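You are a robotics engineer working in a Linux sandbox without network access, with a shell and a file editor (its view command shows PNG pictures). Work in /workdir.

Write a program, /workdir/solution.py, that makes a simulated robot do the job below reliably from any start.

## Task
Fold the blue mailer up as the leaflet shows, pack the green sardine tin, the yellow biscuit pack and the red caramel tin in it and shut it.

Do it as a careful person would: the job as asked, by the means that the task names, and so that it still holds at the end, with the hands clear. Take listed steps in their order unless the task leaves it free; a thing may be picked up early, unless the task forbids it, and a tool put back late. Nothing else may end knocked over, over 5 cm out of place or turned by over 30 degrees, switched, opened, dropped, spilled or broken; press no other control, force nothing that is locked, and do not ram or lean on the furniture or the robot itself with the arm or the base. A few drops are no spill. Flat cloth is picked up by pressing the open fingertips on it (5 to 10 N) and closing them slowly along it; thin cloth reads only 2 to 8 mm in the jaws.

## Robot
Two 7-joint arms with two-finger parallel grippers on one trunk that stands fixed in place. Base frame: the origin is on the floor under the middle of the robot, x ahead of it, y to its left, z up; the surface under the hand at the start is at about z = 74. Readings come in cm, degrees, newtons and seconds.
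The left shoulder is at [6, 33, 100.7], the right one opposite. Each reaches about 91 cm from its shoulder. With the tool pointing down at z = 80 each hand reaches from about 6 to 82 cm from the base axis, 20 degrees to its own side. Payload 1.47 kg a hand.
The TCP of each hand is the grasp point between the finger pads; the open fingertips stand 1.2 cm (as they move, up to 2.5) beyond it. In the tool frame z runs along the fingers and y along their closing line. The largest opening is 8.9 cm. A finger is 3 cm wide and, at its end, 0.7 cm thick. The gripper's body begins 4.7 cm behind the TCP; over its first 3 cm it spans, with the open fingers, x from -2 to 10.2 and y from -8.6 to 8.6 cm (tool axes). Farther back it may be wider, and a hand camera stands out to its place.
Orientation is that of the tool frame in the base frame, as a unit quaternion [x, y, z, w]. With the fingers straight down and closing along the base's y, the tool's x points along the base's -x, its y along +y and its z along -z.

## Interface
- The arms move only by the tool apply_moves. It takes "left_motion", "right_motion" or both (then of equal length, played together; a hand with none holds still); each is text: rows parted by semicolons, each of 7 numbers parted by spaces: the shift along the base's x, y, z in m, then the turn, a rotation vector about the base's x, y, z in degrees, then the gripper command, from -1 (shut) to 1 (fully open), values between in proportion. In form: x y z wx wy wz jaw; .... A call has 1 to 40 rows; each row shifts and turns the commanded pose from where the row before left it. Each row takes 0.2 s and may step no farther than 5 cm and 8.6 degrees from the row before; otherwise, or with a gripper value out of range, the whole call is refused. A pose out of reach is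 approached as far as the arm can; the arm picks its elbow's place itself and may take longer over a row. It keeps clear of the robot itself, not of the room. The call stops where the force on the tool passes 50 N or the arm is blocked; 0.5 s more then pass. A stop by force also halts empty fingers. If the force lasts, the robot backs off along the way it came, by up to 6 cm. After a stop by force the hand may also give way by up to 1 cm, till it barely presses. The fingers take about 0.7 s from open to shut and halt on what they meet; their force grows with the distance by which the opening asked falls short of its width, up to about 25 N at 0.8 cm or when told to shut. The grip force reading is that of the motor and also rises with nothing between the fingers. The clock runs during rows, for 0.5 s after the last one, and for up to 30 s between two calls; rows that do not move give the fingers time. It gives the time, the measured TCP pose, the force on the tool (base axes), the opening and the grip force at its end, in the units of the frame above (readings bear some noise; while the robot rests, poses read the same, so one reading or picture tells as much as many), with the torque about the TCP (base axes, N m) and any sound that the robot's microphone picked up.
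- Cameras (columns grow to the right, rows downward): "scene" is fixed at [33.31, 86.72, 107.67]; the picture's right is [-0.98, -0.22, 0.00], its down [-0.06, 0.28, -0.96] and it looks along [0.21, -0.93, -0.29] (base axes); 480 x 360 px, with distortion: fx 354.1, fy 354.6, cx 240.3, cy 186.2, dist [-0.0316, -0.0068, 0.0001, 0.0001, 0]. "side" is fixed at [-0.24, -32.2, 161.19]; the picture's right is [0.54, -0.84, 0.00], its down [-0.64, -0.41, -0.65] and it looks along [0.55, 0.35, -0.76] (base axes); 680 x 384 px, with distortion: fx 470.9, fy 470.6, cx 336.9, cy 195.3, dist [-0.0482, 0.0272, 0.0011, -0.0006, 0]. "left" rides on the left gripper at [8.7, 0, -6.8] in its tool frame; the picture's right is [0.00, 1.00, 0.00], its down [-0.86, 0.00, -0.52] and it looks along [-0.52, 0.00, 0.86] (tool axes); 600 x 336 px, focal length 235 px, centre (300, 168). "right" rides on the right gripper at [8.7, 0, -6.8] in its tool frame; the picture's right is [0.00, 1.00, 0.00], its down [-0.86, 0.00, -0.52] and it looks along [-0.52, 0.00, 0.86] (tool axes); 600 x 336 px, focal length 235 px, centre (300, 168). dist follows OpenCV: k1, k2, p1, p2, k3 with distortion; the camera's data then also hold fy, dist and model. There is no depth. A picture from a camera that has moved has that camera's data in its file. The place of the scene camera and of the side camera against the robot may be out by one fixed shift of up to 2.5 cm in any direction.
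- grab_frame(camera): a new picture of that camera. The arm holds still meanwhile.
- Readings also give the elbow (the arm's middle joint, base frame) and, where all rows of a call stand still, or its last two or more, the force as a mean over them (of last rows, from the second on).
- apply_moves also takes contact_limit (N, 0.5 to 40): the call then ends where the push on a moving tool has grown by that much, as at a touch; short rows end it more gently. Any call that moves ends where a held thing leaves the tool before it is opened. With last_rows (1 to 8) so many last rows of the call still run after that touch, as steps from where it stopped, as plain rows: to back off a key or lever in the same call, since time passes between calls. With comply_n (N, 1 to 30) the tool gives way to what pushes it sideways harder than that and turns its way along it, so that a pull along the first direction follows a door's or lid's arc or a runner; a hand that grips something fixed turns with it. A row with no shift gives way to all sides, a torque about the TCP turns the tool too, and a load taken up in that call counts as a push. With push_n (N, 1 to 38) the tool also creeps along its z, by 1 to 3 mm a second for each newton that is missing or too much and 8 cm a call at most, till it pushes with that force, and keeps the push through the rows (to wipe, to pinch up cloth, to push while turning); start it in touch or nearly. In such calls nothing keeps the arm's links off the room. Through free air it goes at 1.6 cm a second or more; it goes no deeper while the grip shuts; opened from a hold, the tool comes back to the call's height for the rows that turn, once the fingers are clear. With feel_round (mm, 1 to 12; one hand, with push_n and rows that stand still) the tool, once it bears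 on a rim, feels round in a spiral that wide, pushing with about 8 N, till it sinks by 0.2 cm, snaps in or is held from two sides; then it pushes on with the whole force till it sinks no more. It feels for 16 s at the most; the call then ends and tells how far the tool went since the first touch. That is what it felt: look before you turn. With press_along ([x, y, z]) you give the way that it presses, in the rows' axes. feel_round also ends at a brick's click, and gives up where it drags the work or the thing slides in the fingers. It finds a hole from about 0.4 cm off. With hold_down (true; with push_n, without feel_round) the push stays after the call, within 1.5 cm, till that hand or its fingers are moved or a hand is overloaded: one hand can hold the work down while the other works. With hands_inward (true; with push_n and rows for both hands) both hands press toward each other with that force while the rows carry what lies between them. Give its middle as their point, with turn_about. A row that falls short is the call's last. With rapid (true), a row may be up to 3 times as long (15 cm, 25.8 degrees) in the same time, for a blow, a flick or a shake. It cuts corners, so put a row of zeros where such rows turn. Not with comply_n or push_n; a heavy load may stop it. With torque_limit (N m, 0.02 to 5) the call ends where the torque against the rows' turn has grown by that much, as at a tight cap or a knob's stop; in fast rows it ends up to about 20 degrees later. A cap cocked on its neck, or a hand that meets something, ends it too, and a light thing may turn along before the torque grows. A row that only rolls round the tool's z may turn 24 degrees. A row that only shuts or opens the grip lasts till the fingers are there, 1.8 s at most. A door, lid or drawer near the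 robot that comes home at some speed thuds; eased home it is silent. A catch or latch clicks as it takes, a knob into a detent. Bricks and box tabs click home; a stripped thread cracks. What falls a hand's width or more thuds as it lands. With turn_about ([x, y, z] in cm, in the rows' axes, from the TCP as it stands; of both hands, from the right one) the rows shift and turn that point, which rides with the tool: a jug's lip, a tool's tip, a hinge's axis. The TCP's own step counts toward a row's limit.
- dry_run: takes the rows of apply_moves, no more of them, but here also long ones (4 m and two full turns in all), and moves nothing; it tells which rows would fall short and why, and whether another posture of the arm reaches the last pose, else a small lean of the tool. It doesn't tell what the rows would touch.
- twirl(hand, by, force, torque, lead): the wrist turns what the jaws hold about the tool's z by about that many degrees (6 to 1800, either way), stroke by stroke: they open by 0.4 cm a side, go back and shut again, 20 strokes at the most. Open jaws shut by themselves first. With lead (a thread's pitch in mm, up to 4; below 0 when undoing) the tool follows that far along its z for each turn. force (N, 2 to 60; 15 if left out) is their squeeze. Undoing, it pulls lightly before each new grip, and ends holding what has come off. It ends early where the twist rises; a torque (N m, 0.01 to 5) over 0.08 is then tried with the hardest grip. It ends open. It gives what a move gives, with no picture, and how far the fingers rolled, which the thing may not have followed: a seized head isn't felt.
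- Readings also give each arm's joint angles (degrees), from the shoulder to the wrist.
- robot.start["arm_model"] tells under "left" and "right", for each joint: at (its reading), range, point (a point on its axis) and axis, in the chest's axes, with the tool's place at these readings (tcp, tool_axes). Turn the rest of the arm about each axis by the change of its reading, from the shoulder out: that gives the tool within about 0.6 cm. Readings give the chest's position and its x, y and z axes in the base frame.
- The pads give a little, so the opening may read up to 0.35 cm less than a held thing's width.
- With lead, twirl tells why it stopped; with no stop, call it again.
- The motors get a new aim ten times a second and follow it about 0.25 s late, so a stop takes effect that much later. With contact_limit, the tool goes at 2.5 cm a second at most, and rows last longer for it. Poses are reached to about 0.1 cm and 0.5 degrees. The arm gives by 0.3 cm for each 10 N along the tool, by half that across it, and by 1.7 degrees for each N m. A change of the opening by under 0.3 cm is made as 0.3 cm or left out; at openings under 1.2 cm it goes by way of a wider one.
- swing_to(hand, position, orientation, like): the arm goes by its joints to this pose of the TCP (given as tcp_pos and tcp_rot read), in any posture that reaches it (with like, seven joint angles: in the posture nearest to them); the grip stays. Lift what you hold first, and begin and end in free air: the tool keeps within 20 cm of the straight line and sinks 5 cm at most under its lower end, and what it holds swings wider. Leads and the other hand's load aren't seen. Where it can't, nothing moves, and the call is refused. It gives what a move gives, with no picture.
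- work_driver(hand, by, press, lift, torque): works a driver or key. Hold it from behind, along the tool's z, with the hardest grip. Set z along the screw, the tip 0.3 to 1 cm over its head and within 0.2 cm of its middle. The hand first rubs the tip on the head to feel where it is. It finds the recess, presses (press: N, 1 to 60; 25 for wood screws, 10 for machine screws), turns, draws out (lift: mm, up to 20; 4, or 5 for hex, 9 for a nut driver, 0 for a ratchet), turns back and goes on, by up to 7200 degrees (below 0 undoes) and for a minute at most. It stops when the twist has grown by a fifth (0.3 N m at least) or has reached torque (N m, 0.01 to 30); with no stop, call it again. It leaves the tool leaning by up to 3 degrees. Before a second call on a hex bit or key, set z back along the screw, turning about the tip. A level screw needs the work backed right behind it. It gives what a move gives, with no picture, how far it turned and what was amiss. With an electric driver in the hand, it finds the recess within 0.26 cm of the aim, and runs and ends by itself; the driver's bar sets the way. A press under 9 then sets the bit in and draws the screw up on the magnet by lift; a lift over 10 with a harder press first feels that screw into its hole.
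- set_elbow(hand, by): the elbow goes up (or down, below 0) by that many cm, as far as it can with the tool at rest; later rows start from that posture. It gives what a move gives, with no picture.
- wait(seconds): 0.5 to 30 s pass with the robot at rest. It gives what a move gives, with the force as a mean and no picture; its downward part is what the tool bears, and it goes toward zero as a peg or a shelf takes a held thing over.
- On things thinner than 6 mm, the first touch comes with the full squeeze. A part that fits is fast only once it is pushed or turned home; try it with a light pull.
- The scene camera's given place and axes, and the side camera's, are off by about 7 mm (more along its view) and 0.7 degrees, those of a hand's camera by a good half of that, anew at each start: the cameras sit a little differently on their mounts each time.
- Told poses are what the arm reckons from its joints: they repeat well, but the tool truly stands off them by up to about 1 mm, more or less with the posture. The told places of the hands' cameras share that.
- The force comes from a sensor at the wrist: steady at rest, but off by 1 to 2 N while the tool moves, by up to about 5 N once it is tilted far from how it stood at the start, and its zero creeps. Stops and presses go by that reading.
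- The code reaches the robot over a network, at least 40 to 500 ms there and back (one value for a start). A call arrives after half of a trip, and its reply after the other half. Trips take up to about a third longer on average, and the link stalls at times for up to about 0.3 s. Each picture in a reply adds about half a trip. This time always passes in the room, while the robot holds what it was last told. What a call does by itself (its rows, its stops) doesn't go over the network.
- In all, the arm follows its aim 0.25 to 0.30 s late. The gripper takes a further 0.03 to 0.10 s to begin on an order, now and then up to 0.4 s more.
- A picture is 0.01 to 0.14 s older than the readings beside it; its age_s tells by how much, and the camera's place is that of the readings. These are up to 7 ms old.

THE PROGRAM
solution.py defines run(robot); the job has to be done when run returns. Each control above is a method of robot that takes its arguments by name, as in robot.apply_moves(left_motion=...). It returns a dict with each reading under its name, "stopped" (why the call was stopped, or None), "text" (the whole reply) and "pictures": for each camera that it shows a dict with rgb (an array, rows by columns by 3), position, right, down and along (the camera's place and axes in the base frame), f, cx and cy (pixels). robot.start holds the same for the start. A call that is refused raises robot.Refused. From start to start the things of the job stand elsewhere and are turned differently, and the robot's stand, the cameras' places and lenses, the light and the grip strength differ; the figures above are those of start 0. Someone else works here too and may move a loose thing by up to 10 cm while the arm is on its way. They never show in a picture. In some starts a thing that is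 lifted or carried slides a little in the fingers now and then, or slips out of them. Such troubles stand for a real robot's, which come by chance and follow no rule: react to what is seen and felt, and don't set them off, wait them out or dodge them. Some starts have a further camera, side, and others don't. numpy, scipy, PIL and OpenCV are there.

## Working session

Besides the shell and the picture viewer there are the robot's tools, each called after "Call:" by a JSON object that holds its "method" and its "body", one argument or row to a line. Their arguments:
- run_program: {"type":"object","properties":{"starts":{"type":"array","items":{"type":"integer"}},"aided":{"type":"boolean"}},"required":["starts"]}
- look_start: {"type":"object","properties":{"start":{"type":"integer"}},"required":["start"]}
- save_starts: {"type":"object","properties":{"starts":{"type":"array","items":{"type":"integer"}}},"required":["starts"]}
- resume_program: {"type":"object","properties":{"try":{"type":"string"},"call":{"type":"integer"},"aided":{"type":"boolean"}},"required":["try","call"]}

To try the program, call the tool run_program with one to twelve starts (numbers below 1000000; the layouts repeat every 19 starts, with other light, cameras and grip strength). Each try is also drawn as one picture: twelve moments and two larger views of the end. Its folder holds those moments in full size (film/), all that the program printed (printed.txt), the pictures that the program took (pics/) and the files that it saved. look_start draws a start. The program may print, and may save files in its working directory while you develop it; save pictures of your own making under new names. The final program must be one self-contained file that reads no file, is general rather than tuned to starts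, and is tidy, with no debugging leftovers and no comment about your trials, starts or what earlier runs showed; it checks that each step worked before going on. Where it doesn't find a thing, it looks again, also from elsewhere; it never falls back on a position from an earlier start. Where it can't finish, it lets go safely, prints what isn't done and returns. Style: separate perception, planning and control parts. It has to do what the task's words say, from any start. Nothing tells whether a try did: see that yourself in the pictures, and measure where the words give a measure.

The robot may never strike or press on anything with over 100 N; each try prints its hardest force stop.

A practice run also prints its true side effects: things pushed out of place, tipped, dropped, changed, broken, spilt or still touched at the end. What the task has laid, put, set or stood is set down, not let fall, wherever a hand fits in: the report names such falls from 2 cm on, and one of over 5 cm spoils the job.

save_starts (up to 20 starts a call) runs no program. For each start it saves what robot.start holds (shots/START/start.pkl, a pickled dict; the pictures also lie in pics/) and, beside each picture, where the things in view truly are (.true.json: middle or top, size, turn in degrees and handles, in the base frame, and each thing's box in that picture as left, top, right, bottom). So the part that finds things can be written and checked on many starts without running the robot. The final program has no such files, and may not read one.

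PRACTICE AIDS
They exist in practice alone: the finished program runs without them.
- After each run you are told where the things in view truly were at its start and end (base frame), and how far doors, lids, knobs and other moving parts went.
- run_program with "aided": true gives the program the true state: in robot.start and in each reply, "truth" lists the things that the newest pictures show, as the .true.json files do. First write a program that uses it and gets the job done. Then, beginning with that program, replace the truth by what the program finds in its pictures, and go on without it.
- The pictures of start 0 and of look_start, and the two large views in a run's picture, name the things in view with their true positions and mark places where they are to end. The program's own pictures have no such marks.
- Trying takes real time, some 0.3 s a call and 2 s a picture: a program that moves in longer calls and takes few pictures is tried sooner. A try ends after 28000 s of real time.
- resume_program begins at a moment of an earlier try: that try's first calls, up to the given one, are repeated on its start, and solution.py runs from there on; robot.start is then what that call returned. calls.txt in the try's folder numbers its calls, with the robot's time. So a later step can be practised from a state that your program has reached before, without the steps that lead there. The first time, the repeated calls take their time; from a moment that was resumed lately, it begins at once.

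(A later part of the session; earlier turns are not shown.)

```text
truly, parts that move: blue mailer back wall turns from 90 (shut) to 0 (open) degrees: -0 at the start, -0 to 91 on the way, 91 at the end; blue mailer front wall turns from 90 (shut) to 0 (open) degrees: 0 at the start, 0 to 136 on the way, 89.3 at the end; blue mailer right outer wall turns from 90 (shut) to 0 (open) degrees: 0 at the start, 0 to 90.4 on the way, 89.7 at the end; blue mailer right back ear turns from 90 (shut) to 0 (open) degrees: 0 at the start, -5.2 to 137.2 on the way, 89.6 at the end; blue mailer left outer wall turns from 90 (shut) to 0 (open) degrees: 0 at the start, 0 to 90.4 on the way, 89.7 at the end; blue mailer left back ear turns from 90 (shut) to 0 (open) degrees: 0 at the start, -5.2 to 142.8 on the way, 89.6 at the end; blue mailer right front ear turns from 90 (shut) to 0 (open) degrees: -0 at the start, -2.8 to 139.8 on the way, 89.6 at the end; blue mailer right wall top turns from 90 (shut) to 0 (open) degrees: 0 at the start, -0.2 to 80.1 on the way, 78.1 at the end
The mailer is folded, packed and shut.

start 10: the program ran to its end; ended at 978 s after 455 calls; force stops 0; side effects: none; picture: runs/068_start10/film.png
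truly, at the start (base frame, cm): blue mailer middle [42.2, 24.0, 74.1], turned -114.0 degrees; green sardine tin middle [36.0, -12.2, 76.0], turned 176.0 degrees; blue mailer inside top [42.5, 23.8, 74.3], turned -114.0 degrees; yellow biscuit pack middle [35.3, -21.6, 76.0], turned 176.0 degrees; red caramel tin middle [34.6, -30.9, 76.0], turned 176.0 degrees; blue mailer back wall middle [51.6, 19.7, 74.1], turned to -0.0 degrees (shut 90.0, open 0.0); blue mailer left back ear middle [57.1, 32.1, 74.1], turned to 0.0 degrees (shut 90.0, open 0.0); blue mailer left outer wall middle [48.2, 37.3, 74.1], turned to 0.0 degrees (shut 90.0, open 0.0); blue mailer lid middle [61.0, 15.5, 74.1], turned to 0.0 degrees (shut 90.0, open 0.0); blue mailer left wall top middle [49.8, 41.0, 74.1], turned to 0.0 degrees (shut 90.0, open 0.0); blue mailer front wall middle [32.7, 28.2, 74.1], turned to 0.0 degrees (shut 90.0, open 0.0); blue mailer left lid wing middle [66.2, 26.9, 74.1], turned to 0.0 degrees (shut 90.0, open 0.0); blue mailer right back ear middle [46.0, 7.4, 74.1], turned to 0.0 degrees (shut 90.0, open 0.0); blue mailer left front ear middle [38.4, 40.5, 74.1], turned to -0.0 degrees (shut 90.0, open 0.0); blue mailer left inner wall middle [51.5, 44.7, 74.1], turned to 0.0 degrees (shut 90.0, open 0.0); blue mailer right outer wall middle [36.1, 10.7, 74.1], turned to 0.0 degrees (shut 90.0, open 0.0)
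truly, at the end (base frame, cm): blue mailer middle [47.2, 18.9, 74.1], turned -96.0 degrees; green sardine tin middle [47.1, 13.5, 75.3], turned 174.0 degrees; blue mailer inside top [47.6, 18.9, 74.3], turned -96.0 degrees; yellow biscuit pack middle [48.1, 24.8, 75.3], turned 173.0 degrees; red caramel tin middle [47.2, 19.1, 75.3], turned -170.0 degrees; goods board middle [35.3, -22.2, 74.5], turned 176.0 degrees; blue mailer right wall top middle [46.1, 8.4, 81.7], turned to 78.3 degrees (shut 90.0, open 0.0); blue mailer left wall top middle [48.2, 29.4, 81.7], turned to 79.2 degrees (shut 90.0, open 0.0); blue mailer left front ear middle [44.6, 29.7, 77.8], turned to 89.6 degrees (shut 90.0, open 0.0); blue mailer right outer wall middle [46.1, 8.1, 77.9], turned to 89.7 degrees (shut 90.0, open 0.0); blue mailer right inner wall middle [46.1, 8.8, 78.1], turned to 101.1 degrees (shut 90.0, open 0.0); blue mailer right lid wing middle [46.2, 9.3, 78.8], turned to 91.4 degrees (shut 90.0, open 0.0); blue mailer left outer wall middle [48.3, 29.7, 77.9], turned to 89.7 degrees (shut 90.0, open 0.0); blue mailer right back ear middle [49.6, 8.1, 77.7], turned to 89.6 degrees (shut 90.0, open 0.0); blue mailer left inner wall middle [48.2, 29.0, 78.1], turned to 100.1 degrees (shut 90.0, open 0.0); blue mailer left lid wing middle [48.1, 28.5, 78.8], turned to 92.0 degrees (shut 90.0, open 0.0)
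truly, parts that move: blue mailer back wall turns from 90 (shut) to 0 (open) degrees: -0 at the start, -0 to 91 on the way, 91 at the end; blue mailer left back ear turns from 90 (shut) to 0 (open) degrees: 0 at the start, -5.1 to 139.1 on the way, 89.6 at the end; blue mailer left outer wall turns from 90 (shut) to 0 (open) degrees: 0 at the start, 0 to 90.4 on the way, 89.7 at the end; blue mailer lid turns from 90 (shut) to 0 (open) degrees: 0 at the start, -8 to 89.5 on the way, 89.5 at the end; blue mailer left wall top turns from 90 (shut) to 0 (open) degrees: 0 at the start, -1.2 to 80.4 on the way, 79.2 at the end; blue mailer front wall turns from 90 (shut) to 0 (open) degrees: 0 at the start, 0 to 135.8 on the way, 89.2 at the end; blue mailer left lid wing turns from 90 (shut) to 0 (open) degrees: 0 at the start, -0.1 to 163.4 on the way, 92 at the end; blue mailer right back ear turns from 90 (shut) to 0 (open) degrees: 0 at the start, -5.1 to 135.3 on the way, 89.6 at the end
The mailer is folded, packed and shut.

start 11: the program ran to its end; ended at 1058 s after 441 calls; force stops 0; side effects: none; picture: runs/068_start11/film.png
truly, at the start (base frame, cm): blue mailer middle [43.6, 17.8, 74.1], turned -114.0 degrees; green sardine tin middle [39.2, -20.2, 76.0], turned -140.0 degrees; blue mailer inside top [44.0, 17.6, 74.3], turned -114.0 degrees; yellow biscuit pack middle [45.3, -27.5, 76.0], turned -140.0 degrees; red caramel tin middle [51.2, -34.6, 76.0], turned -140.0 degrees; goods board middle [45.6, -27.8, 74.5], turned -140.0 degrees; blue mailer right outer wall middle [37.6, 4.5, 74.1], turned to 0.0 degrees (shut 90.0, open 0.0); blue mailer right wall top middle [35.9, 0.8, 74.1], turned to 0.0 degrees (shut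 90.0, open 0.0); blue mailer right front ear middle [28.7, 9.7, 74.1], turned to -0.0 degrees (shut 90.0, open 0.0); blue mailer right back ear middle [47.4, 1.2, 74.1], turned to 0.0 degrees (shut 90.0, open 0.0); blue mailer right inner wall middle [34.2, -2.9, 74.1], turned to 0.0 degrees (shut 90.0, open 0.0); blue mailer front wall middle [34.2, 22.1, 74.1], turned to 0.0 degrees (shut 90.0, open 0.0); blue mailer back wall middle [53.1, 13.5, 74.1], turned to -0.0 degrees (shut 90.0, open 0.0); blue mailer right lid wing middle [57.3, -2.2, 74.1], turned to 0.0 degrees (shut 90.0, open 0.0); blue mailer lid middle [62.4, 9.2, 74.1], turned to 0.0 degrees (shut 90.0, open 0.0); blue mailer left outer wall middle [49.7, 31.1, 74.1], turned to 0.0 degrees (shut 90.0, open 0.0)
truly, at the end (base frame, cm): blue mailer middle [47.6, 19.0, 74.1], turned -96.0 degrees; green sardine tin middle [47.7, 13.5, 75.3], turned -5.0 degrees; blue mailer inside top [48.0, 19.0, 74.3], turned -96.0 degrees; yellow biscuit pack middle [47.9, 25.0, 75.3], turned -5.0 degrees; red caramel tin middle [47.5, 19.2, 75.3], turned -105.0 degrees; goods board middle [45.6, -27.8, 74.5], turned -140.0 degrees; blue mailer right wall top middle [46.6, 8.5, 81.7], turned to 79.2 degrees (shut 90.0, open 0.0); blue mailer left wall top middle [48.6, 29.5, 81.7], turned to 80.3 degrees (shut 90.0, open 0.0); blue mailer left front ear middle [44.9, 29.8, 77.8], turned to 89.6 degrees (shut 90.0, open 0.0); blue mailer right front ear middle [42.9, 8.9, 77.8], turned to 89.6 degrees (shut 90.0, open 0.0); blue mailer right outer wall middle [46.5, 8.2, 77.9], turned to 89.7 degrees (shut 90.0, open 0.0); blue mailer left outer wall middle [48.6, 29.8, 77.9], turned to 89.7 degrees (shut 90.0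, open 0.0); blue mailer right inner wall middle [46.6, 8.9, 78.1], turned to 100.1 degrees (shut 90.0, open 0.0); blue mailer right lid wing middle [46.7, 9.5, 78.7], turned to 93.1 degrees (shut 90.0, open 0.0); blue mailer left inner wall middle [48.6, 29.1, 78.1], turned to 99.1 degrees (shut 90.0, open 0.0); blue mailer left lid wing middle [48.5, 28.6, 78.7], turned to 91.8 degrees (shut 90.0, open 0.0)
truly, parts that move: blue mailer right outer wall turns from 90 (shut) to 0 (open) degrees: 0 at the start, 0 to 90.4 on the way, 89.7 at the end; blue mailer right wall top turns from 90 (shut) to 0 (open) degrees: 0 at the start, -1 to 81.5 on the way, 79.2 at the end; blue mailer right front ear turns from 90 (shut) to 0 (open) degrees: -0 at the start, -5.5 to 137.3 on the way, 89.6 at the end; blue mailer right back ear turns from 90 (shut) to 0 (open) degrees: 0 at the start, -5.2 to 150.5 on the way, 89.6 at the end; blue mailer right inner wall turns from 90 (shut) to 0 (open) degrees: 0 at the start, 0 to 136.4 on the way, 100.1 at the end; blue mailer front wall turns from 90 (shut) to 0 (open) degrees: 0 at the start, 0 to 137.6 on the way, 89.2 at the end; blue mailer back wall turns from 90 (shut) to 0 (open) degrees: -0 at the start, -0 to 91 on the way, 91 at the end; blue mailer right lid wing turns from 90 (shut) to 0 (open) degrees: 0 at the start, -16.7 to 164.5 on the way, 93.1 at the end
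The mailer is folded, packed and shut.

start 12: the program ran to its end; ended at 1153 s after 439 calls; force stops 0; side effects: none; picture: runs/068_start12/film.png
truly, at the start (base frame, cm): blue mailer middle [49.9, 24.8, 74.1], turned -59.0 degrees; green sardine tin middle [48.9, -27.6, 76.0], turned -6.0 degrees; blue mailer inside top [50.3, 25.0, 74.3], turned -59.0 degrees; yellow biscuit pack middle [50.0, -18.2, 76.0], turned -6.0 degrees; red caramel tin middle [51.0, -9.0, 76.0], turned -6.0 degrees; blue mailer front wall middle [41.0, 19.5, 74.1], turned to 0.0 degrees (shut 90.0, open 0.0); blue mailer left front ear middle [34.1, 31.1, 74.1], turned to -0.0 degrees (shut 90.0, open 0.0); blue mailer left outer wall middle [42.4, 37.3, 74.1], turned to 0.0 degrees (shut 90.0, open 0.0); goods board middle [50.0, -17.7, 74.5], turned -6.0 degrees; blue mailer right front ear middle [48.1, 7.9, 74.1], turned to -0.0 degrees (shut 90.0, open 0.0); blue mailer left wall top middle [40.3, 40.8, 74.1], turned to 0.0 degrees (shut 90.0, open 0.0); blue mailer right outer wall middle [57.5, 12.3, 74.1], turned to 0.0 degrees (shut 90.0, open 0.0); blue mailer back wall middle [58.8, 30.2, 74.1], turned to -0.0 degrees (shut 90.0, open 0.0); blue mailer left inner wall middle [38.2, 44.3, 74.1], turned to 0.0 degrees (shut 90.0, open 0.0); blue mailer left back ear middle [51.7, 41.7, 74.1], turned to 0.0 degrees (shut 90.0, open 0.0); blue mailer right wall top middle [59.6, 8.8, 74.1], turned to 0.0 degrees (shut 90.0, open 0.0)
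truly, at the end (base frame, cm): blue mailer middle [47.3, 18.9, 74.1], turned -96.0 degrees; green sardine tin middle [47.2, 13.5, 75.3], turned -4.0 degrees; blue mailer inside top [47.7, 18.8, 74.3], turned -96.0 degrees; yellow biscuit pack middle [47.8, 25.1, 75.3], turned -4.0 degrees; red caramel tin middle [47.7, 19.3, 75.3], turned -12.0 degrees; goods board middle [50.0, -17.7, 74.5], turned -6.0 degrees; blue mailer right wall top middle [46.3, 8.4, 81.7], turned to 78.3 degrees (shut 90.0, open 0.0); blue mailer left wall top middle [48.3, 29.4, 81.7], turned to 79.5 degrees (shut 90.0, open 0.0); blue mailer left front ear middle [44.7, 29.7, 77.8], turned to 89.6 degrees (shut 90.0, open 0.0); blue mailer right outer wall middle [46.3, 8.1, 77.9], turned to 89.7 degrees (shut 90.0, open 0.0); blue mailer right front ear middle [42.6, 8.8, 77.8], turned to 89.6 degrees (shut 90.0, open 0.0); blue mailer right inner wall middle [46.3, 8.8, 78.1], turned to 101.1 degrees (shut 90.0, open 0.0); blue mailer left outer wall middle [48.4, 29.7, 77.9], turned to 89.7 degrees (shut 90.0, open 0.0); blue mailer right lid wing middle [46.4, 9.4, 78.6], turned to 92.9 degrees (shut 90.0, open 0.0); blue mailer right back ear middle [49.9, 8.1, 77.7], turned to 89.6 degrees (shut 90.0, open 0.0); blue mailer left inner wall middle [48.3, 29.0, 78.1], turned to 99.9 degrees (shut 90.0, open 0.0)
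truly, parts that move: blue mailer front wall turns from 90 (shut) to 0 (open) degrees: 0 at the start, 0 to 137.5 on the way, 89.3 at the end; blue mailer left front ear turns from 90 (shut) to 0 (open) degrees: -0 at the start, -5.3 to 141.8 on the way, 89.6 at the end; blue mailer left outer wall turns from 90 (shut) to 0 (open) degrees: 0 at the start, 0 to 90.4 on the way, 89.7 at the end; blue mailer right front ear turns from 90 (shut) to 0 (open) degrees: -0 at the start, -5.3 to 140.9 on the way, 89.6 at the end; blue mailer left wall top turns from 90 (shut) to 0 (open) degrees: 0 at the start, -1.2 to 80.6 on the way, 79.5 at the end; blue mailer right outer wall turns from 90 (shut) to 0 (open) degrees: 0 at the start, 0 to 90.4 on the way, 89.7 at the end; blue mailer back wall turns from 90 (shut) to 0 (open) degrees: -0 at the start, -0 to 91 on the way, 91 at the end; blue mailer left inner wall turns from 90 (shut) to 0 (open) degrees: 0 at the start, 0 to 137.8 on the way, 99.9 at the end
The mailer is folded, packed and shut.

start 13: the program ran to its end; ended at 900 s after 427 calls; force stops 0; side effects: none; picture: runs/068_start13/film.png
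truly, at the start (base frame, cm): blue mailer middle [39.9, 15.7, 74.1], turned -86.0 degrees; green sardine tin middle [55.2, -25.9, 76.0], turned 120.0 degrees; blue mailer inside top [40.3, 15.7, 74.3], turned -86.0 degrees; yellow biscuit pack middle [47.0, -30.7, 76.0], turned 120.0 degrees; red caramel tin middle [38.9, -35.3, 76.0], turned 120.0 degrees; blue mailer back wall middle [50.3, 16.4, 74.1], turned to -0.0 degrees (shut 90.0, open 0.0); blue mailer right back ear middle [51.1, 2.9, 74.1], turned to 0.0 degrees (shut 90.0, open 0.0); blue mailer right outer wall middle [40.9, 1.1, 74.1], turned to 0.0 degrees (shut 90.0, open 0.0); blue mailer front wall middle [29.5, 14.9, 74.1], turned to 0.0 degrees (shut 90.0, open 0.0); blue mailer right wall top middle [41.2, -3.0, 74.1], turned to 0.0 degrees (shut 90.0, open 0.0); blue mailer lid middle [60.5, 17.1, 74.1], turned to -0.0 degrees (shut 90.0, open 0.0); blue mailer left back ear middle [49.2, 29.8, 74.1], turned to 0.0 degrees (shut 90.0, open 0.0); blue mailer left outer wall middle [38.9, 30.2, 74.1], turned to 0.0 degrees (shut 90.0, open 0.0); goods board middle [46.5, -30.9, 74.5], turned 120.0 degrees; blue mailer right front ear middle [30.6, 1.5, 74.1], turned to -0.0 degrees (shut 90.0, open 0.0); blue mailer right lid wing middle [61.4, 4.6, 74.1], turned to 0.0 degrees (shut 90.0, open 0.0)
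truly, at the end (base frame, cm): blue mailer middle [47.4, 19.3, 74.1], turned -95.0 degrees; green sardine tin middle [47.3, 13.9, 75.3], turned 170.0 degrees; blue mailer inside top [47.8, 19.2, 74.3], turned -95.0 degrees; yellow biscuit pack middle [48.1, 25.4, 75.3], turned 175.0 degrees; red caramel tin middle [48.0, 19.4, 75.3], turned 154.0 degrees; goods board middle [46.5, -30.9, 74.5], turned 120.0 degrees; blue mailer right wall top middle [46.4, 8.8, 81.7], turned to 78.8 degrees (shut 90.0, open 0.0); blue mailer left wall top middle [48.4, 29.7, 81.7], turned to 80.1 degrees (shut 90.0, open 0.0); blue mailer left front ear middle [44.7, 30.1, 77.8], turned to 89.6 degrees (shut 90.0, open 0.0); blue mailer right outer wall middle [46.4, 8.5, 77.9], turned to 89.7 degrees (shut 90.0, open 0.0); blue mailer right front ear middle [42.8, 9.1, 77.8], turned to 89.6 degrees (shut 90.0, open 0.0); blue mailer right inner wall middle [46.5, 9.2, 78.1], turned to 100.5 degrees (shut 90.0, open 0.0); blue mailer left outer wall middle [48.4, 30.1, 77.9], turned to 89.7 degrees (shut 90.0, open 0.0); blue mailer right lid wing middle [46.5, 9.7, 78.6], turned to 91.7 degrees (shut 90.0, open 0.0); blue mailer left inner wall middle [48.4, 29.4, 78.1], turned to 99.3 degrees (shut 90.0, open 0.0); blue mailer right back ear middle [50.0, 8.5, 77.7], turned to 89.6 degrees (shut 90.0, open 0.0)
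truly, parts that move: blue mailer back wall turns from 90 (shut) to 0 (open) degrees: -0 at the start, -0 to 91 on the way, 91 at the end; blue mailer right back ear turns from 90 (shut) to 0 (open) degrees: 0 at the start, -5 to 139.7 on the way, 89.6 at the end; blue mailer right outer wall turns from 90 (shut) to 0 (open) degrees: 0 at the start, 0 to 90.4 on the way, 89.7 at the end; blue mailer front wall turns from 90 (shut) to 0 (open) degrees: 0 at the start, 0 to 136.9 on the way, 89.3 at the end; blue mailer right wall top turns from 90 (shut) to 0 (open) degrees: 0 at the start, -1 to 80.4 on the way, 78.8 at the end; blue mailer lid turns from 90 (shut) to 0 (open) degrees: -0 at the start, -8.2 to 90.4 on the way, 90.4 at the end; blue mailer left back ear turns from 90 (shut) to 0 (open) degrees: 0 at the start, -5 to 140.7 on the way, 89.6 at the end; blue mailer left outer wall turns from 90 (shut) to 0 (open) degrees: 0 at the start, 0 to 90.4 on the way, 89.7 at the end
The mailer is folded, packed and shut.

start 14: the program ran to its end; ended at 1143 s after 440 calls; force stops 0; side effects: none; picture: runs/068_start14/film.png
truly, at the start (base frame, cm): blue mailer middle [42.0, 27.1, 74.1], turned -110.0 degrees; green sardine tin middle [36.1, -16.1, 76.0], turned -101.0 degrees; blue mailer inside top [42.3, 26.9, 74.3], turned -110.0 degrees; yellow biscuit pack middle [45.4, -17.9, 76.0], turned -101.0 degrees; red caramel tin middle [54.6, -19.7, 76.0], turned -101.0 degrees; goods board middle [45.9, -18.0, 74.5], turned -101.0 degrees; blue mailer right outer wall middle [36.9, 13.4, 74.1], turned to 0.0 degrees (shut 90.0, open 0.0); blue mailer front wall middle [32.2, 30.7, 74.1], turned to 0.0 degrees (shut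 90.0, open 0.0); blue mailer back wall middle [51.7, 23.5, 74.1], turned to -0.0 degrees (shut 90.0, open 0.0); blue mailer right front ear middle [27.6, 18.0, 74.1], turned to -0.0 degrees (shut 90.0, open 0.0); blue mailer right back ear middle [46.9, 10.8, 74.1], turned to 0.0 degrees (shut 90.0, open 0.0); blue mailer right inner wall middle [34.1, 5.8, 74.1], turned to 0.0 degrees (shut 90.0, open 0.0); blue mailer right wall top middle [35.5, 9.5, 74.1], turned to 0.0 degrees (shut 90.0, open 0.0); blue mailer right lid wing middle [57.0, 8.1, 74.1], turned to 0.0 degrees (shut 90.0, open 0.0); blue mailer left outer wall middle [47.0, 40.8, 74.1], turned to 0.0 degrees (shut 90.0, open 0.0); blue mailer left front ear middle [37.0, 43.3, 74.1], turned to -0.0 degrees (shut 90.0, open 0.0)
truly, at the end (base frame, cm): blue mailer middle [47.3, 19.0, 74.1], turned -96.0 degrees; green sardine tin middle [47.3, 13.4, 75.3], turned -7.0 degrees; blue mailer inside top [47.7, 19.0, 74.3], turned -96.0 degrees; yellow biscuit pack middle [48.0, 24.8, 75.3], turned -7.0 degrees; red caramel tin middle [47.4, 19.1, 75.3], turned -108.0 degrees; goods board middle [45.9, -18.0, 74.5], turned -101.0 degrees; blue mailer right wall top middle [46.1, 8.6, 81.7], turned to 77.6 degrees (shut 90.0, open 0.0); blue mailer left wall top middle [48.5, 29.5, 81.7], turned to 80.0 degrees (shut 90.0, open 0.0); blue mailer left front ear middle [44.8, 29.9, 77.8], turned to 89.6 degrees (shut 90.0, open 0.0); blue mailer right outer wall middle [46.0, 8.3, 77.9], turned to 89.8 degrees (shut 90.0, open 0.0); blue mailer right front ear middle [42.4, 9.0, 77.8], turned to 89.6 degrees (shut 90.0, open 0.0); blue mailer right inner wall middle [46.1, 9.0, 78.1], turned to 101.7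 degrees (shut 90.0, open 0.0); blue mailer left outer wall middle [48.5, 29.8, 77.9], turned to 89.7 degrees (shut 90.0, open 0.0); blue mailer right lid wing middle [46.2, 9.5, 78.7], turned to 91.4 degrees (shut 90.0, open 0.0); blue mailer left inner wall middle [48.4, 29.1, 78.1], turned to 99.4 degrees (shut 90.0, open 0.0); blue mailer right back ear middle [49.6, 8.2, 77.7], turned to 89.6 degrees (shut 90.0, open 0.0)
truly, parts that move: blue mailer right outer wall turns from 90 (shut) to 0 (open) degrees: 0 at the start, 0 to 90.4 on the way, 89.8 at the end; blue mailer front wall turns from 90 (shut) to 0 (open) degrees: 0 at the start, 0 to 137.4 on the way, 89.3 at the end; blue mailer back wall turns from 90 (shut) to 0 (open) degrees: -0 at the start, -0 to 91 on the way, 91 at the end; blue mailer right front ear turns from 90 (shut) to 0 (open) degrees: -0 at the start, -5.1 to 141.2 on the way, 89.6 at the end; blue mailer right back ear turns from 90 (shut) to 0 (open) degrees: 0 at the start, -4.9 to 140.2 on the way, 89.6 at the end; blue mailer right inner wall turns from 90 (shut) to 0 (open) degrees: 0 at the start, 0 to 137 on the way, 101.7 at the end; blue mailer right wall top turns from 90 (shut) to 0 (open) degrees: 0 at the start, -1.1 to 80.2 on the way, 77.6 at the end; blue mailer right lid wing turns from 90 (shut) to 0 (open) degrees: 0 at the start, -15.3 to 160.6 on the way, 91.4 at the end
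The mailer is folded, packed and shut.

start 15: the program ran to its end; ended at 1006 s after 442 calls; force stops 0; side effects: none; picture: runs/068_start15/film.png
truly, at the start (base frame, cm): blue mailer middle [42.5, 24.5, 74.1], turned -64.0 degrees; green sardine tin middle [31.8, -13.4, 76.0], turned -103.0 degrees; blue mailer inside top [42.9, 24.7, 74.3], turned -64.0 degrees; yellow biscuit pack middle [41.1, -15.6, 76.0], turned -103.0 degrees; red caramel tin middle [50.2, -17.7, 76.0], turned -103.0 degrees; goods board middle [41.6, -15.7, 74.5], turned -103.0 degrees; blue mailer right inner wall middle [52.4, 4.1, 74.1], turned to 0.0 degrees (shut 90.0, open 0.0); blue mailer front wall middle [33.2, 20.0, 74.1], turned to 0.0 degrees (shut 90.0, open 0.0); blue mailer right outer wall middle [48.9, 11.4, 74.1], turned to 0.0 degrees (shut 90.0, open 0.0); blue mailer right front ear middle [39.2, 7.9, 74.1], turned to -0.0 degrees (shut 90.0, open 0.0); blue mailer right wall top middle [50.7, 7.7, 74.1], turned to 0.0 degrees (shut 90.0, open 0.0); blue mailer back wall middle [51.9, 29.1, 74.1], turned to -0.0 degrees (shut 90.0, open 0.0); blue mailer right back ear middle [57.6, 16.9, 74.1], turned to 0.0 degrees (shut 90.0, open 0.0); blue mailer left outer wall middle [36.1, 37.7, 74.1], turned to 0.0 degrees (shut 90.0, open 0.0); blue mailer left front ear middle [27.4, 32.2, 74.1], turned to -0.0 degrees (shut 90.0, open 0.0); blue mailer left back ear middle [45.8, 41.2, 74.1], turned to 0.0 degrees (shut 90.0, open 0.0)
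truly, at the end (base frame, cm): blue mailer middle [47.4, 19.0, 74.1], turned -96.0 degrees; green sardine tin middle [47.4, 13.5, 75.3], turned -8.0 degrees; blue mailer inside top [47.8, 19.0, 74.3], turned -96.0 degrees; yellow biscuit pack middle [47.9, 24.9, 75.3], turned -5.0 degrees; red caramel tin middle [48.2, 19.0, 75.3], turned -51.0 degrees; goods board middle [41.6, -15.7, 74.5], turned -103.0 degrees; blue mailer right wall top middle [46.3, 8.5, 81.7], turned to 86.7 degrees (shut 90.0, open 0.0); blue mailer left wall top middle [48.6, 29.5, 81.7], turned to 80.5 degrees (shut 90.0, open 0.0); blue mailer left front ear middle [44.9, 29.9, 77.8], turned to 89.6 degrees (shut 90.0, open 0.0); blue mailer right outer wall middle [46.3, 8.2, 77.9], turned to 89.6 degrees (shut 90.0, open 0.0); blue mailer left outer wall middle [48.6, 29.8, 77.9], turned to 89.7 degrees (shut 90.0, open 0.0); blue mailer right inner wall middle [46.3, 8.9, 78.0], turned to 92.7 degrees (shut 90.0, open 0.0); blue mailer right lid wing middle [46.4, 9.5, 78.7], turned to 91.9 degrees (shut 90.0, open 0.0); blue mailer left inner wall middle [48.5, 29.1, 78.1], turned to 98.9 degrees (shut 90.0, open 0.0); blue mailer left lid wing middle [48.5, 28.6, 78.7], turned to 91.9 degrees (shut 90.0, open 0.0); blue mailer left back ear middle [52.1, 29.1, 77.7], turned to 89.6 degrees (shut 90.0, open 0.0)
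truly, parts that move: blue mailer right inner wall turns from 90 (shut) to 0 (open) degrees: 0 at the start, 0 to 136.3 on the way, 92.7 at the end; blue mailer front wall turns from 90 (shut) to 0 (open) degrees: 0 at the start, 0 to 136.7 on the way, 89.3 at the end; blue mailer right outer wall turns from 90 (shut) to 0 (open) degrees: 0 at the start, -0.1 to 90.4 on the way, 89.6 at the end; blue mailer right front ear turns from 90 (shut) to 0 (open) degrees: -0 at the start, -4 to 137.5 on the way, 89.6 at the end; blue mailer right wall top turns from 90 (shut) to 0 (open) degrees: 0 at the start, -0.9 to 88.3 on the way, 86.7 at the end; blue mailer back wall turns from 90 (shut) to 0 (open) degrees: -0 at the start, -0 to 91 on the way, 91 at the end; blue mailer right back ear turns from 90 (shut) to 0 (open) degrees: 0 at the start, -5.1 to 135.1 on the way, 89.6 at the end; blue mailer left outer wall turns from 90 (shut) to 0 (open) degrees: 0 at the start, 0 to 90.4 on the way, 89.7 at the end
The mailer is folded, packed and shut.

start 16: the program ran to its end; ended at 792 s after 358 calls; force stops 0; side effects: none; picture: runs/068_start16/film.png
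truly, at the start (base frame, cm): blue mailer middle [40.2, 12.4, 74.1], turned -122.0 degrees; green sardine tin middle [62.7, -32.9, 76.0], turned 114.0 degrees; blue mailer inside top [40.5, 12.2, 74.3], turned -122.0 degrees; yellow biscuit pack middle [54.1, -36.8, 76.0], turned 114.0 degrees; red caramel tin middle [45.6, -40.7, 76.0], turned 114.0 degrees; goods board middle [53.6, -37.0, 74.5], turned 114.0 degrees; blue mailer back wall middle [49.0, 6.9, 74.1], turned to -0.0 degrees (shut 90.0, open 0.0); blue mailer left back ear middle [56.0, 18.5, 74.1], turned to 0.0 degrees (shut 90.0, open 0.0); blue mailer lid middle [57.7, 1.5, 74.1], turned to 0.0 degrees (shut 90.0, open 0.0); blue mailer left outer wall middle [47.8, 24.8, 74.1], turned to 0.0 degrees (shut 90.0, open 0.0); blue mailer left lid wing middle [64.4, 12.2, 74.1], turned to 0.0 degrees (shut 90.0, open 0.0); blue mailer right back ear middle [41.8, -4.5, 74.1], turned to 0.0 degrees (shut 90.0, open 0.0); blue mailer left wall top middle [50.0, 28.3, 74.1], turned to 0.0 degrees (shut 90.0, open 0.0); blue mailer front wall middle [31.3, 17.8, 74.1], turned to 0.0 degrees (shut 90.0, open 0.0); blue mailer right outer wall middle [32.5, 0.0, 74.1], turned to 0.0 degrees (shut 90.0, open 0.0); blue mailer right lid wing middle [51.2, -9.2, 74.1], turned to 0.0 degrees (shut 90.0, open 0.0)
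truly, at the end (base frame, cm): blue mailer middle [44.6, 31.5, 74.1], turned -105.0 degrees; green sardine tin middle [62.7, -32.9, 76.0], turned 114.0 degrees; blue mailer inside top [45.0, 31.4, 74.3], turned -105.0 degrees; yellow biscuit pack middle [54.1, -36.8, 76.0], turned 114.0 degrees; red caramel tin middle [45.6, -40.7, 76.0], turned 114.0 degrees; blue mailer left front ear middle [41.0, 46.4, 77.7], turned to -1.0 degrees (shut 90.0, open 0.0); blue mailer left inner wall middle [50.4, 53.5, 74.2], turned to 0.0 degrees (shut 90.0, open 0.0); blue mailer left wall top middle [49.4, 49.6, 74.2], turned to 0.1 degrees (shut 90.0, open 0.0); blue mailer right inner wall middle [39.1, 10.3, 77.2], turned to 32.8 degrees (shut 90.0, open 0.0); blue mailer left lid wing middle [59.2, 40.7, 87.2], turned to 1.1 degrees (shut 90.0, open 0.0); blue mailer left outer wall middle [48.3, 45.6, 74.2], turned to 0.2 degrees (shut 90.0, open 0.0); blue mailer right lid wing middle [52.9, 16.4, 87.2], turned to -0.1 degrees (shut 90.0, open 0.0); blue mailer left back ear middle [55.8, 42.5, 77.5], turned to -1.1 degrees (shut 90.0, open 0.0); blue mailer right wall top middle [39.9, 13.5, 74.8], turned to 0.4 degrees (shut 90.0, open 0.0); blue mailer front wall middle [37.6, 33.4, 77.8], turned to 80.6 degrees (shut 90.0, open 0.0); blue mailer right back ear middle [46.9, 19.3, 78.6], turned to 75.7 degrees (shut 90.0, open 0.0)
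truly, parts that move: blue mailer back wall turns from 90 (shut) to 0 (open) degrees: -0 at the start, -0 to 78.4 on the way, 68.4 at the end; blue mailer left back ear turns from 90 (shut) to 0 (open) degrees: 0 at the start, -5.1 to 0 on the way, -1.1 at the end; blue mailer lid turns from 90 (shut) to 0 (open) degrees: 0 at the start, -1.8 to 13.4 on the way, 0.2 at the end; blue mailer left outer wall turns from 90 (shut) to 0 (open) degrees: 0 at the start, 0 to 0.3 on the way, 0.2 at the end; blue mailer left lid wing turns from 90 (shut) to 0 (open) degrees: 0 at the start, 0 to 8.4 on the way, 1.1 at the end; blue mailer right back ear turns from 90 (shut) to 0 (open) degrees: 0 at the start, -5.1 to 134.7 on the way, 75.7 at the end; blue mailer left wall top turns from 90 (shut) to 0 (open) degrees: 0 at the start, 0 to 0.2 on the way, 0.1 at the end; blue mailer front wall turns from 90 (shut) to 0 (open) degrees: 0 at the start, 0 to 135.4 on the way, 80.6 at the end
Setback: could not raise the right side.
Setback: could not raise the right side.
Setback: could not raise the right side.
Setback: could not raise the right side.
Not done: prepare right side, prepare left side, lock right side, lock left side, place for packing, pack sardine tin, pack biscuit pack, pack caramel tin, fold lid flaps, shut lid

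start 17: the program ran to its end; ended at 1021 s after 426 calls; force stops 0; side effects: none; picture: runs/068_start17/film.png
truly, at the start (base frame, cm): blue mailer middle [51.9, 26.6, 74.1], turned -112.0 degrees; green sardine tin middle [37.7, -14.5, 76.0], turned -113.0 degrees; blue mailer inside top [52.3, 26.4, 74.3], turned -112.0 degrees; yellow biscuit pack middle [46.4, -18.3, 76.0], turned -113.0 degrees; red caramel tin middle [55.0, -22.0, 76.0], turned -113.0 degrees; goods board middle [46.9, -18.5, 74.5], turned -113.0 degrees; blue mailer right front ear middle [37.4, 17.9, 74.1], turned to -0.0 degrees (shut 90.0, open 0.0); blue mailer right outer wall middle [46.5, 13.0, 74.1], turned to 0.0 degrees (shut 90.0, open 0.0); blue mailer right wall top middle [45.0, 9.2, 74.1], turned to 0.0 degrees (shut 90.0, open 0.0); blue mailer front wall middle [42.3, 30.5, 74.1], turned to 0.0 degrees (shut 90.0, open 0.0); blue mailer right inner wall middle [43.5, 5.5, 74.1], turned to 0.0 degrees (shut 90.0, open 0.0); blue mailer right back ear middle [56.4, 10.2, 74.1], turned to 0.0 degrees (shut 90.0, open 0.0); blue mailer back wall middle [61.6, 22.7, 74.1], turned to -0.0 degrees (shut 90.0, open 0.0); blue mailer left front ear middle [47.5, 42.9, 74.1], turned to -0.0 degrees (shut 90.0, open 0.0); blue mailer left outer wall middle [57.4, 40.1, 74.1], turned to 0.0 degrees (shut 90.0, open 0.0); blue mailer right lid wing middle [66.5, 7.2, 74.1], turned to 0.0 degrees (shut 90.0, open 0.0)
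truly, at the end (base frame, cm): blue mailer middle [47.7, 19.3, 74.1], turned -96.0 degrees; green sardine tin middle [47.4, 14.0, 75.3], turned -2.0 degrees; blue mailer inside top [48.1, 19.2, 74.3], turned -96.0 degrees; yellow biscuit pack middle [48.1, 25.3, 75.3], turned -5.0 degrees; red caramel tin middle [47.5, 19.5, 75.3], turned -60.0 degrees; goods board middle [46.9, -18.5, 74.5], turned -113.0 degrees; blue mailer right wall top middle [46.7, 8.8, 81.7], turned to 78.2 degrees (shut 90.0, open 0.0); blue mailer left wall top middle [48.7, 29.7, 81.7], turned to 79.1 degrees (shut 90.0, open 0.0); blue mailer left front ear middle [45.1, 30.1, 77.8], turned to 89.6 degrees (shut 90.0, open 0.0); blue mailer right front ear middle [43.0, 9.2, 77.8], turned to 89.6 degrees (shut 90.0, open 0.0); blue mailer right outer wall middle [46.6, 8.5, 77.9], turned to 89.7 degrees (shut 90.0, open 0.0); blue mailer left outer wall middle [48.8, 30.1, 77.9], turned to 89.7 degrees (shut 90.0, open 0.0); blue mailer right inner wall middle [46.7, 9.2, 78.1], turned to 101.2 degrees (shut 90.0, open 0.0); blue mailer right lid wing middle [46.8, 9.8, 78.7], turned to 93.0 degrees (shut 90.0, open 0.0); blue mailer left inner wall middle [48.7, 29.4, 78.1], turned to 100.2 degrees (shut 90.0, open 0.0); blue mailer left lid wing middle [48.7, 28.8, 78.7], turned to 93.2 degrees (shut 90.0, open 0.0)
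truly, parts that move: blue mailer right front ear turns from 90 (shut) to 0 (open) degrees: -0 at the start, -6 to 137.4 on the way, 89.6 at the end; blue mailer right outer wall turns from 90 (shut) to 0 (open) degrees: 0 at the start, 0 to 90.4 on the way, 89.7 at the end; blue mailer right wall top turns from 90 (shut) to 0 (open) degrees: 0 at the start, -0.9 to 80.4 on the way, 78.2 at the end; blue mailer front wall turns from 90 (shut) to 0 (open) degrees: 0 at the start, 0 to 138 on the way, 89.3 at the end; blue mailer right inner wall turns from 90 (shut) to 0 (open) degrees: 0 at the start, 0 to 137.8 on the way, 101.2 at the end; blue mailer right back ear turns from 90 (shut) to 0 (open) degrees: 0 at the start, -5.2 to 139.7 on the way, 89.6 at the end; blue mailer back wall turns from 90 (shut) to 0 (open) degrees: -0 at the start, -0 to 91 on the way, 91 at the end; blue mailer left front ear turns from 90 (shut) to 0 (open) degrees: -0 at the start, -6 to 143.4 on the way, 89.6 at the end
The mailer is folded, packed and shut.

start 18: the program ran to its end; ended at 976 s after 448 calls; force stops 0; side effects: none; picture: runs/068_start18/film.png
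truly, at the start (base frame, cm): blue mailer middle [42.6, 19.9, 74.1], turned -117.0 degrees; green sardine tin middle [41.5, -8.1, 76.0], turned -135.0 degrees; blue mailer inside top [42.9, 19.8, 74.3], turned -117.0 degrees; yellow biscuit pack middle [48.2, -14.8, 76.0], turned -135.0 degrees; red caramel tin middle [54.7, -21.5, 76.0], turned -135.0 degrees; blue mailer back wall middle [51.9, 15.3, 74.1], turned to -0.0 degrees (shut 90.0, open 0.0); blue mailer left outer wall middle [49.1, 33.0, 74.1], turned to 0.0 degrees (shut 90.0, open 0.0); blue mailer front wall middle [33.3, 24.6, 74.1], turned to 0.0 degrees (shut 90.0, open 0.0); blue mailer left back ear middle [57.8, 27.4, 74.1], turned to 0.0 degrees (shut 90.0, open 0.0); blue mailer left wall top middle [51.0, 36.6, 74.1], turned to 0.0 degrees (shut 90.0, open 0.0); blue mailer left front ear middle [39.5, 36.6, 74.1], turned to -0.0 degrees (shut 90.0, open 0.0); blue mailer right outer wall middle [36.0, 6.9, 74.1], turned to 0.0 degrees (shut 90.0, open 0.0); blue mailer left inner wall middle [52.8, 40.2, 74.1], turned to 0.0 degrees (shut 90.0, open 0.0); blue mailer right back ear middle [45.7, 3.3, 74.1], turned to 0.0 degrees (shut 90.0, open 0.0); blue mailer lid middle [61.0, 10.7, 74.1], turned to 0.0 degrees (shut 90.0, open 0.0); blue mailer right front ear middle [27.3, 12.5, 74.1], turned to -0.0 degrees (shut 90.0, open 0.0)
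truly, at the end (base frame, cm): blue mailer middle [47.1, 19.2, 74.1], turned -95.0 degrees; green sardine tin middle [47.1, 13.6, 75.3], turned -6.0 degrees; blue mailer inside top [47.5, 19.2, 74.3], turned -95.0 degrees; yellow biscuit pack middle [48.0, 25.2, 75.3], turned -5.0 degrees; red caramel tin middle [47.4, 19.5, 75.3], turned -141.0 degrees; goods board middle [48.5, -15.2, 74.5], turned -135.0 degrees; blue mailer right wall top middle [46.1, 8.7, 81.7], turned to 78.8 degrees (shut 90.0, open 0.0); blue mailer left wall top middle [48.1, 29.7, 81.7], turned to 79.3 degrees (shut 90.0, open 0.0); blue mailer left front ear middle [44.5, 30.0, 77.8], turned to 89.6 degrees (shut 90.0, open 0.0); blue mailer right outer wall middle [46.1, 8.4, 77.9], turned to 89.7 degrees (shut 90.0, open 0.0); blue mailer right front ear middle [42.5, 9.1, 77.8], turned to 89.6 degrees (shut 90.0, open 0.0); blue mailer right inner wall middle [46.2, 9.1, 78.1], turned to 100.5 degrees (shut 90.0, open 0.0); blue mailer left outer wall middle [48.2, 30.0, 77.9], turned to 89.7 degrees (shut 90.0, open 0.0); blue mailer right lid wing middle [46.3, 9.6, 78.6], turned to 92.1 degrees (shut 90.0, open 0.0); blue mailer left inner wall middle [48.1, 29.3, 78.1], turned to 100.0 degrees (shut 90.0, open 0.0); blue mailer right back ear middle [49.7, 8.4, 77.7], turned to 89.6 degrees (shut 90.0, open 0.0)
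truly, parts that move: blue mailer back wall turns from 90 (shut) to 0 (open) degrees: -0 at the start, -0 to 91 on the way, 91 at the end; blue mailer left outer wall turns from 90 (shut) to 0 (open) degrees: 0 at the start, 0 to 90.4 on the way, 89.7 at the end; blue mailer front wall turns from 90 (shut) to 0 (open) degrees: 0 at the start, 0 to 136.9 on the way, 89.3 at the end; blue mailer left back ear turns from 90 (shut) to 0 (open) degrees: 0 at the start, -5 to 141 on the way, 89.6 at the end; blue mailer left wall top turns from 90 (shut) to 0 (open) degrees: 0 at the start, 0 to 80.6 on the way, 79.3 at the end; blue mailer left front ear turns from 90 (shut) to 0 (open) degrees: -0 at the start, -4.3 to 140.6 on the way, 89.6 at the end; blue mailer right outer wall turns from 90 (shut) to 0 (open) degrees: 0 at the start, 0 to 90.4 on the way, 89.7 at the end; blue mailer left inner wall turns from 90 (shut) to 0 (open) degrees: 0 at the start, 0 to 136 on the way, 100 at the end
The mailer is folded, packed and shut.
```

```bash
cd /workdir; ./V 068_start16 108 185 150 | grep -v "pry_up r:(2[0-3]\.[0-9],-\?\.[0-9],[1-6]" | sed -E 's/ l:f\([^)]*\)//' | head -70
```

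```text
#108 fold_b l:(12.6,-7.4,8.8) f(1,0,2) w1.63 r:f(0,-1,24) | lbe=-2 lw=8 rbe=-2 
#109 fold_b r:f(0,-2,24) | lbe=-5 rbe=-5 
#110 fold_b l:(12.7,8.9,16.5) f(0,0,0) w1.59 r:f(0,-2,24) | lbe=-1 lw=2 rbe=-1 
#111 fold_b l:(24.1,8.9,16.5) f(0,1,0) w1.59 r:f(1,-2,25)
#112 fold_b l:(26.1,-9.9,21.9) f(0,0,0) w1.59 r:f(0,-1,24) | B=78 
#113 look l:(22.0,-8.0,24.7) f(0,0,0) q[-45,-34,1,140,0,74,131] r:f(0,-1,24)
 fit#114 0.72 n126 err(.08,.01) -0.1 B 78/78 (0.1s)
#115 fold_b r:(22.8,-.4,11.9) f(0,0,0)
#116 fold_b r:(26.6,-10.5,21.0) f(0,0,0)
==== prepare_right_side at #116 t=310 real=481
 station (39.7,33.8,-80.2) -> (43.0,31.0,-104.0) 0.2s
#117 hold l:(26.0,-10.0,21.7) f(0,0,0) q[-51,-32,-1,143,0,68,48]
#118 hold l:(6.5,-8.1,13.9) f(0,0,1) w5.48
#119 hold l:(6.6,-8.1,14.0) f(0,0,1) w5.48
#120 hold l:(6.5,-8.1,5.0) f(0,0,0) w5.48
#121 hold l:(6.5,-6.7,5.0) f(1,0,2) w0.30 | F=90 B=76 
#122 make_w r:(43.9,-9.2,26.0) f(0,0,0) q[33,-17,2,127,1,70,124]
#123 hold l:(5.4,-.7,5.0) f(-1,0,2) w0.30 | box(43.0,31.1,74.2) y-104 t0 
#124 hold l:(6.5,-6.6,5.0) f(-2,-2,11) w0.30
#125 look r:(22.0,-8.0,26.0) f(0,0,0) q[61,6,1,103,0,72,-119]
 fit#126 0.76 n125 err(.42,.05) 0.1 F 77/90 (0.1s)
#127 fold_e r:(27.0,-10.0,22.7) f(0,1,0) q[70,-23,-4,151,112,7,152]
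#128 fold_e r:(14.8,-10.4,1.6) f(0,1,0) w0.00
#129 fold_e r:(7.7,-2.3,1.7) f(1,1,0) w0.00 | rfe=136 
#130 fold_e
#131 fold_e r:(15.1,-2.0,2.0) f(0,0,0) w0.00 | rfe=77 
#132 fold_e r:(14.8,11.0,1.7) f(0,1,0) w0.00
#133 fold_e r:(7.7,2.8,1.7) f(1,0,0) w0.00 | rbe=135 box(43.3,31.2,74.1) y-103 t0 
#134 fold_e | B=74 
#135 fold_e r:(15.0,2.0,2.0) f(0,0,0) w0.00 | rbe=76 
#136 fold_e r:(26.1,-10.0,22.0) f(0,0,0) w0.00
#137 look r:(22.0,-8.0,24.8) f(0,0,0) q[60,5,2,103,0,72,-120]
 fit#138 0.69 n154 err(.36,.05) 0.2 F 74/90 rfe 80/77 rbe 80/76 (0.2s)
#139 pry_up r:(26.0,-10.0,21.4) f(-1,0,0) q[37,-5,24,122,4,60,-107]
#142 pry_up r:(23.6,-.1,.2) f(0,0,1) w6.99 | !! r5 TOUCH
#143 pry_up r:(22.2,.1,.4) f(2,1,5) w7.07
#149 pry_up r:(19.8,-.0,5.5) f(0,0,0) w6.99
#150 pry_up r:(18.8,-.0,6.3) f(0,0,0) w6.99
#151 pry_up r:(20.3,-.1,7.5) f(0,0,0) w6.99
 fit#152 0.64 n58 err(.21,.14) -0.4 F 77/90 ri 2/0 (0.1s)
#154 pry_up r:(23.5,.0,.2) f(0,0,1) w6.99 | !! r5 TOUCH
#155 pry_up r:(22.5,.1,.2) f(6,1,2) w7.10
#162 pry_up r:(19.0,.1,6.4) f(6,0,7) w7.22 | rt=12 ri=46 
#163 pry_up r:(20.4,-.1,7.4) f(-1,0,0) w6.99 | rt=-1 ri=18 
 fit#164 0.85 n79 err(.24,.04) -0.1 F 82/90 B 82/73 ri 19/18 (0.1s)
#165 raise_ r:(25.4,-.1,1.8) f(-1,0,0) w5.00
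#166 raise_ r:(7.8,-.1,12.0) f(0,0,0) w5.00 | ro=4 
#167 raise_ r:(18.1,-.1,18.1) f(0,0,0) w5.00 | ri=27 
#168 look r:(22.0,-8.0,25.0) f(0,0,0) q[61,6,0,102,0,72,-120]
 fit#169 0.75 n140 err(.24,.09) -0.2 F 82/90 (0.2s)
#170 raise_ r:(26.0,-10.0,22.0) f(0,0,0) q[60,-13,0,132,6,46,-108]
#171 raise_ r:(25.8,.0,5.9) f(-1,0,0) w5.00
#172 raise_ r:(25.2,-.0,1.8) f(0,0,0) w5.00 | ri=24 
#173 raise_ r:(7.7,.0,12.0) f(0,0,0) w5.00
#174 raise_ r:(18.0,.0,18.1) f(0,0,1) w5.00 | ri=28 
#175 look r:(22.0,-8.1,25.0) f(0,0,0) q[67,6,-6,103,0,72,-120]
 fit#176 0.73 n139 err(.32,.02) -0.1 F 82/90 (0.2s)
#177 raise_ r:(26.1,-10.0,22.0) f(0,0,0) q[60,-13,1,133,6,46,-108]
#178 raise_ r:(25.8,-.0,5.9) f(0,0,0) w5.00
#179 raise_ r:(25.3,-.0,1.9) f(0,0,0) w5.00 | ri=24 
#180 raise_ r:(7.7,-.1,12.0) f(0,0,0) w5.00
#181 raise_ r:(18.0,-.0,18.0) f(0,0,1) w5.00 | ri=29 
#182 look r:(22.0,-8.1,25.0) f(0,0,0) q[67,6,-5,103,1,72,-120]
 fit#183 0.74 n139 err(.33,.08) -0.2 F 82/90 (0.2s)
#184 raise_ r:(26.0,-10.0,21.9) f(0,0,0) q[60,-13,0,133,5,46,-108]
#185 raise_ r:(25.8,.1,6.0) f(-1,0,1) w5.00
```

```bash
cd /workdir; grep -B4 TROUBLE runs/068_start1/log.txt | cut -c1-220; grep -E "station|====" runs/068_start1/log.txt | cut -c1-100
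```

```text
#58 pry_up:1515 r:(6.5,-8.5,4.2) f(5,-12,3) l:f(0,6,28) | F=32 
#59 pry_up:1515 r:(6.5,-9.6,5.3) f(0,0,-0) l:f(0,5,29) | F=10 
   fit#60 accept:1371 share 0.82 n61 err(-.09,-.00) -0.1 F 8/10 (0.1s)
#61 fold_front_wall:1540 r:(6.5,-11.9,4.6) f(-0,-0,-1) w4.99 l:f(0,5,29) |  !! right hand REACH: row 3 (row 3: the arm would meet the other arm; short by 1.2 cm and 5.0 degrees)
TROUBLE the right arm cannot reach
--
#102 fold_front_wall:1538 r:(26.0,-10.0,21.0) f(-0,-0,-0) q[78,-3,-19,119,-4,61,145] l:f(0,4,28) |  
#103 fold_front_wall:1538 r:(6.5,-10.4,12.2) f(-0,-0,-0) l:f(-0,4,27) |  
#104 fold_front_wall:1539 r:(6.5,-10.4,5.2) f(-0,-0,-0) l:f(0,4,28) |  
#105 fold_front_wall:1540 r:(6.5,-12.1,4.7) f(-0,-0,-0) w4.99 l:f(0,4,27) |  !! right hand REACH: row 3 (row 3: the arm would meet the other arm; short by 1.1 cm and 6.0 degrees)
TROUBLE the right arm cannot reach
==== survey at #0 t=0 real=0
==== fold_front_wall at #19 t=51 real=61
   station (34.2,29.3,-94.7) -> (39.0,34.0,-79.0) 2.0s
   station (37.7,33.0,-85.1) -> (39.0,34.0,-79.0) 1.5s
==== fold_front_wall_again at #76 t=189 real=245
   station (37.6,33.5,-84.1) -> (39.0,34.0,-79.0) 1.4s
   station (37.8,33.5,-83.7) -> (39.0,34.0,-79.0) 1.5s
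==== fold_front_wall_again at #120 t=304 real=394
   station (37.4,33.7,-83.6) -> (39.0,34.0,-79.0) 1.5s
==== fold_back_wall at #161 t=457 real=607
==== prepare_right_side at #203 t=582 real=803
   station (38.4,33.7,-81.2) -> (43.0,31.0,-104.0) 0.2s
==== prepare_left_side at #244 t=688 real=1051
   station (43.3,30.9,-103.8) -> (44.0,30.0,-99.0) 0.2s
==== lock_right_side at #288 t=788 real=1280
==== lock_left_side at #318 t=854 real=1409
==== place_for_packing at #341 t=904 real=1509
   station (44.6,30.4,-98.2) -> (45.0,19.0,-101.0) 0.4s
==== pack_sardine_tin at #352 t=927 real=1551
==== pack_biscuit_pack at #384 t=985 real=1626
==== pack_caramel_tin at #416 t=1043 real=1711
==== fold_lid_flaps at #453 t=1106 real=1810
   station (43.5,19.7,-108.6) -> (47.0,19.0,-95.0) 0.2s
==== shut_lid at #501 t=1246 real=2160
==== end at #524 t=1309 real=2239
```

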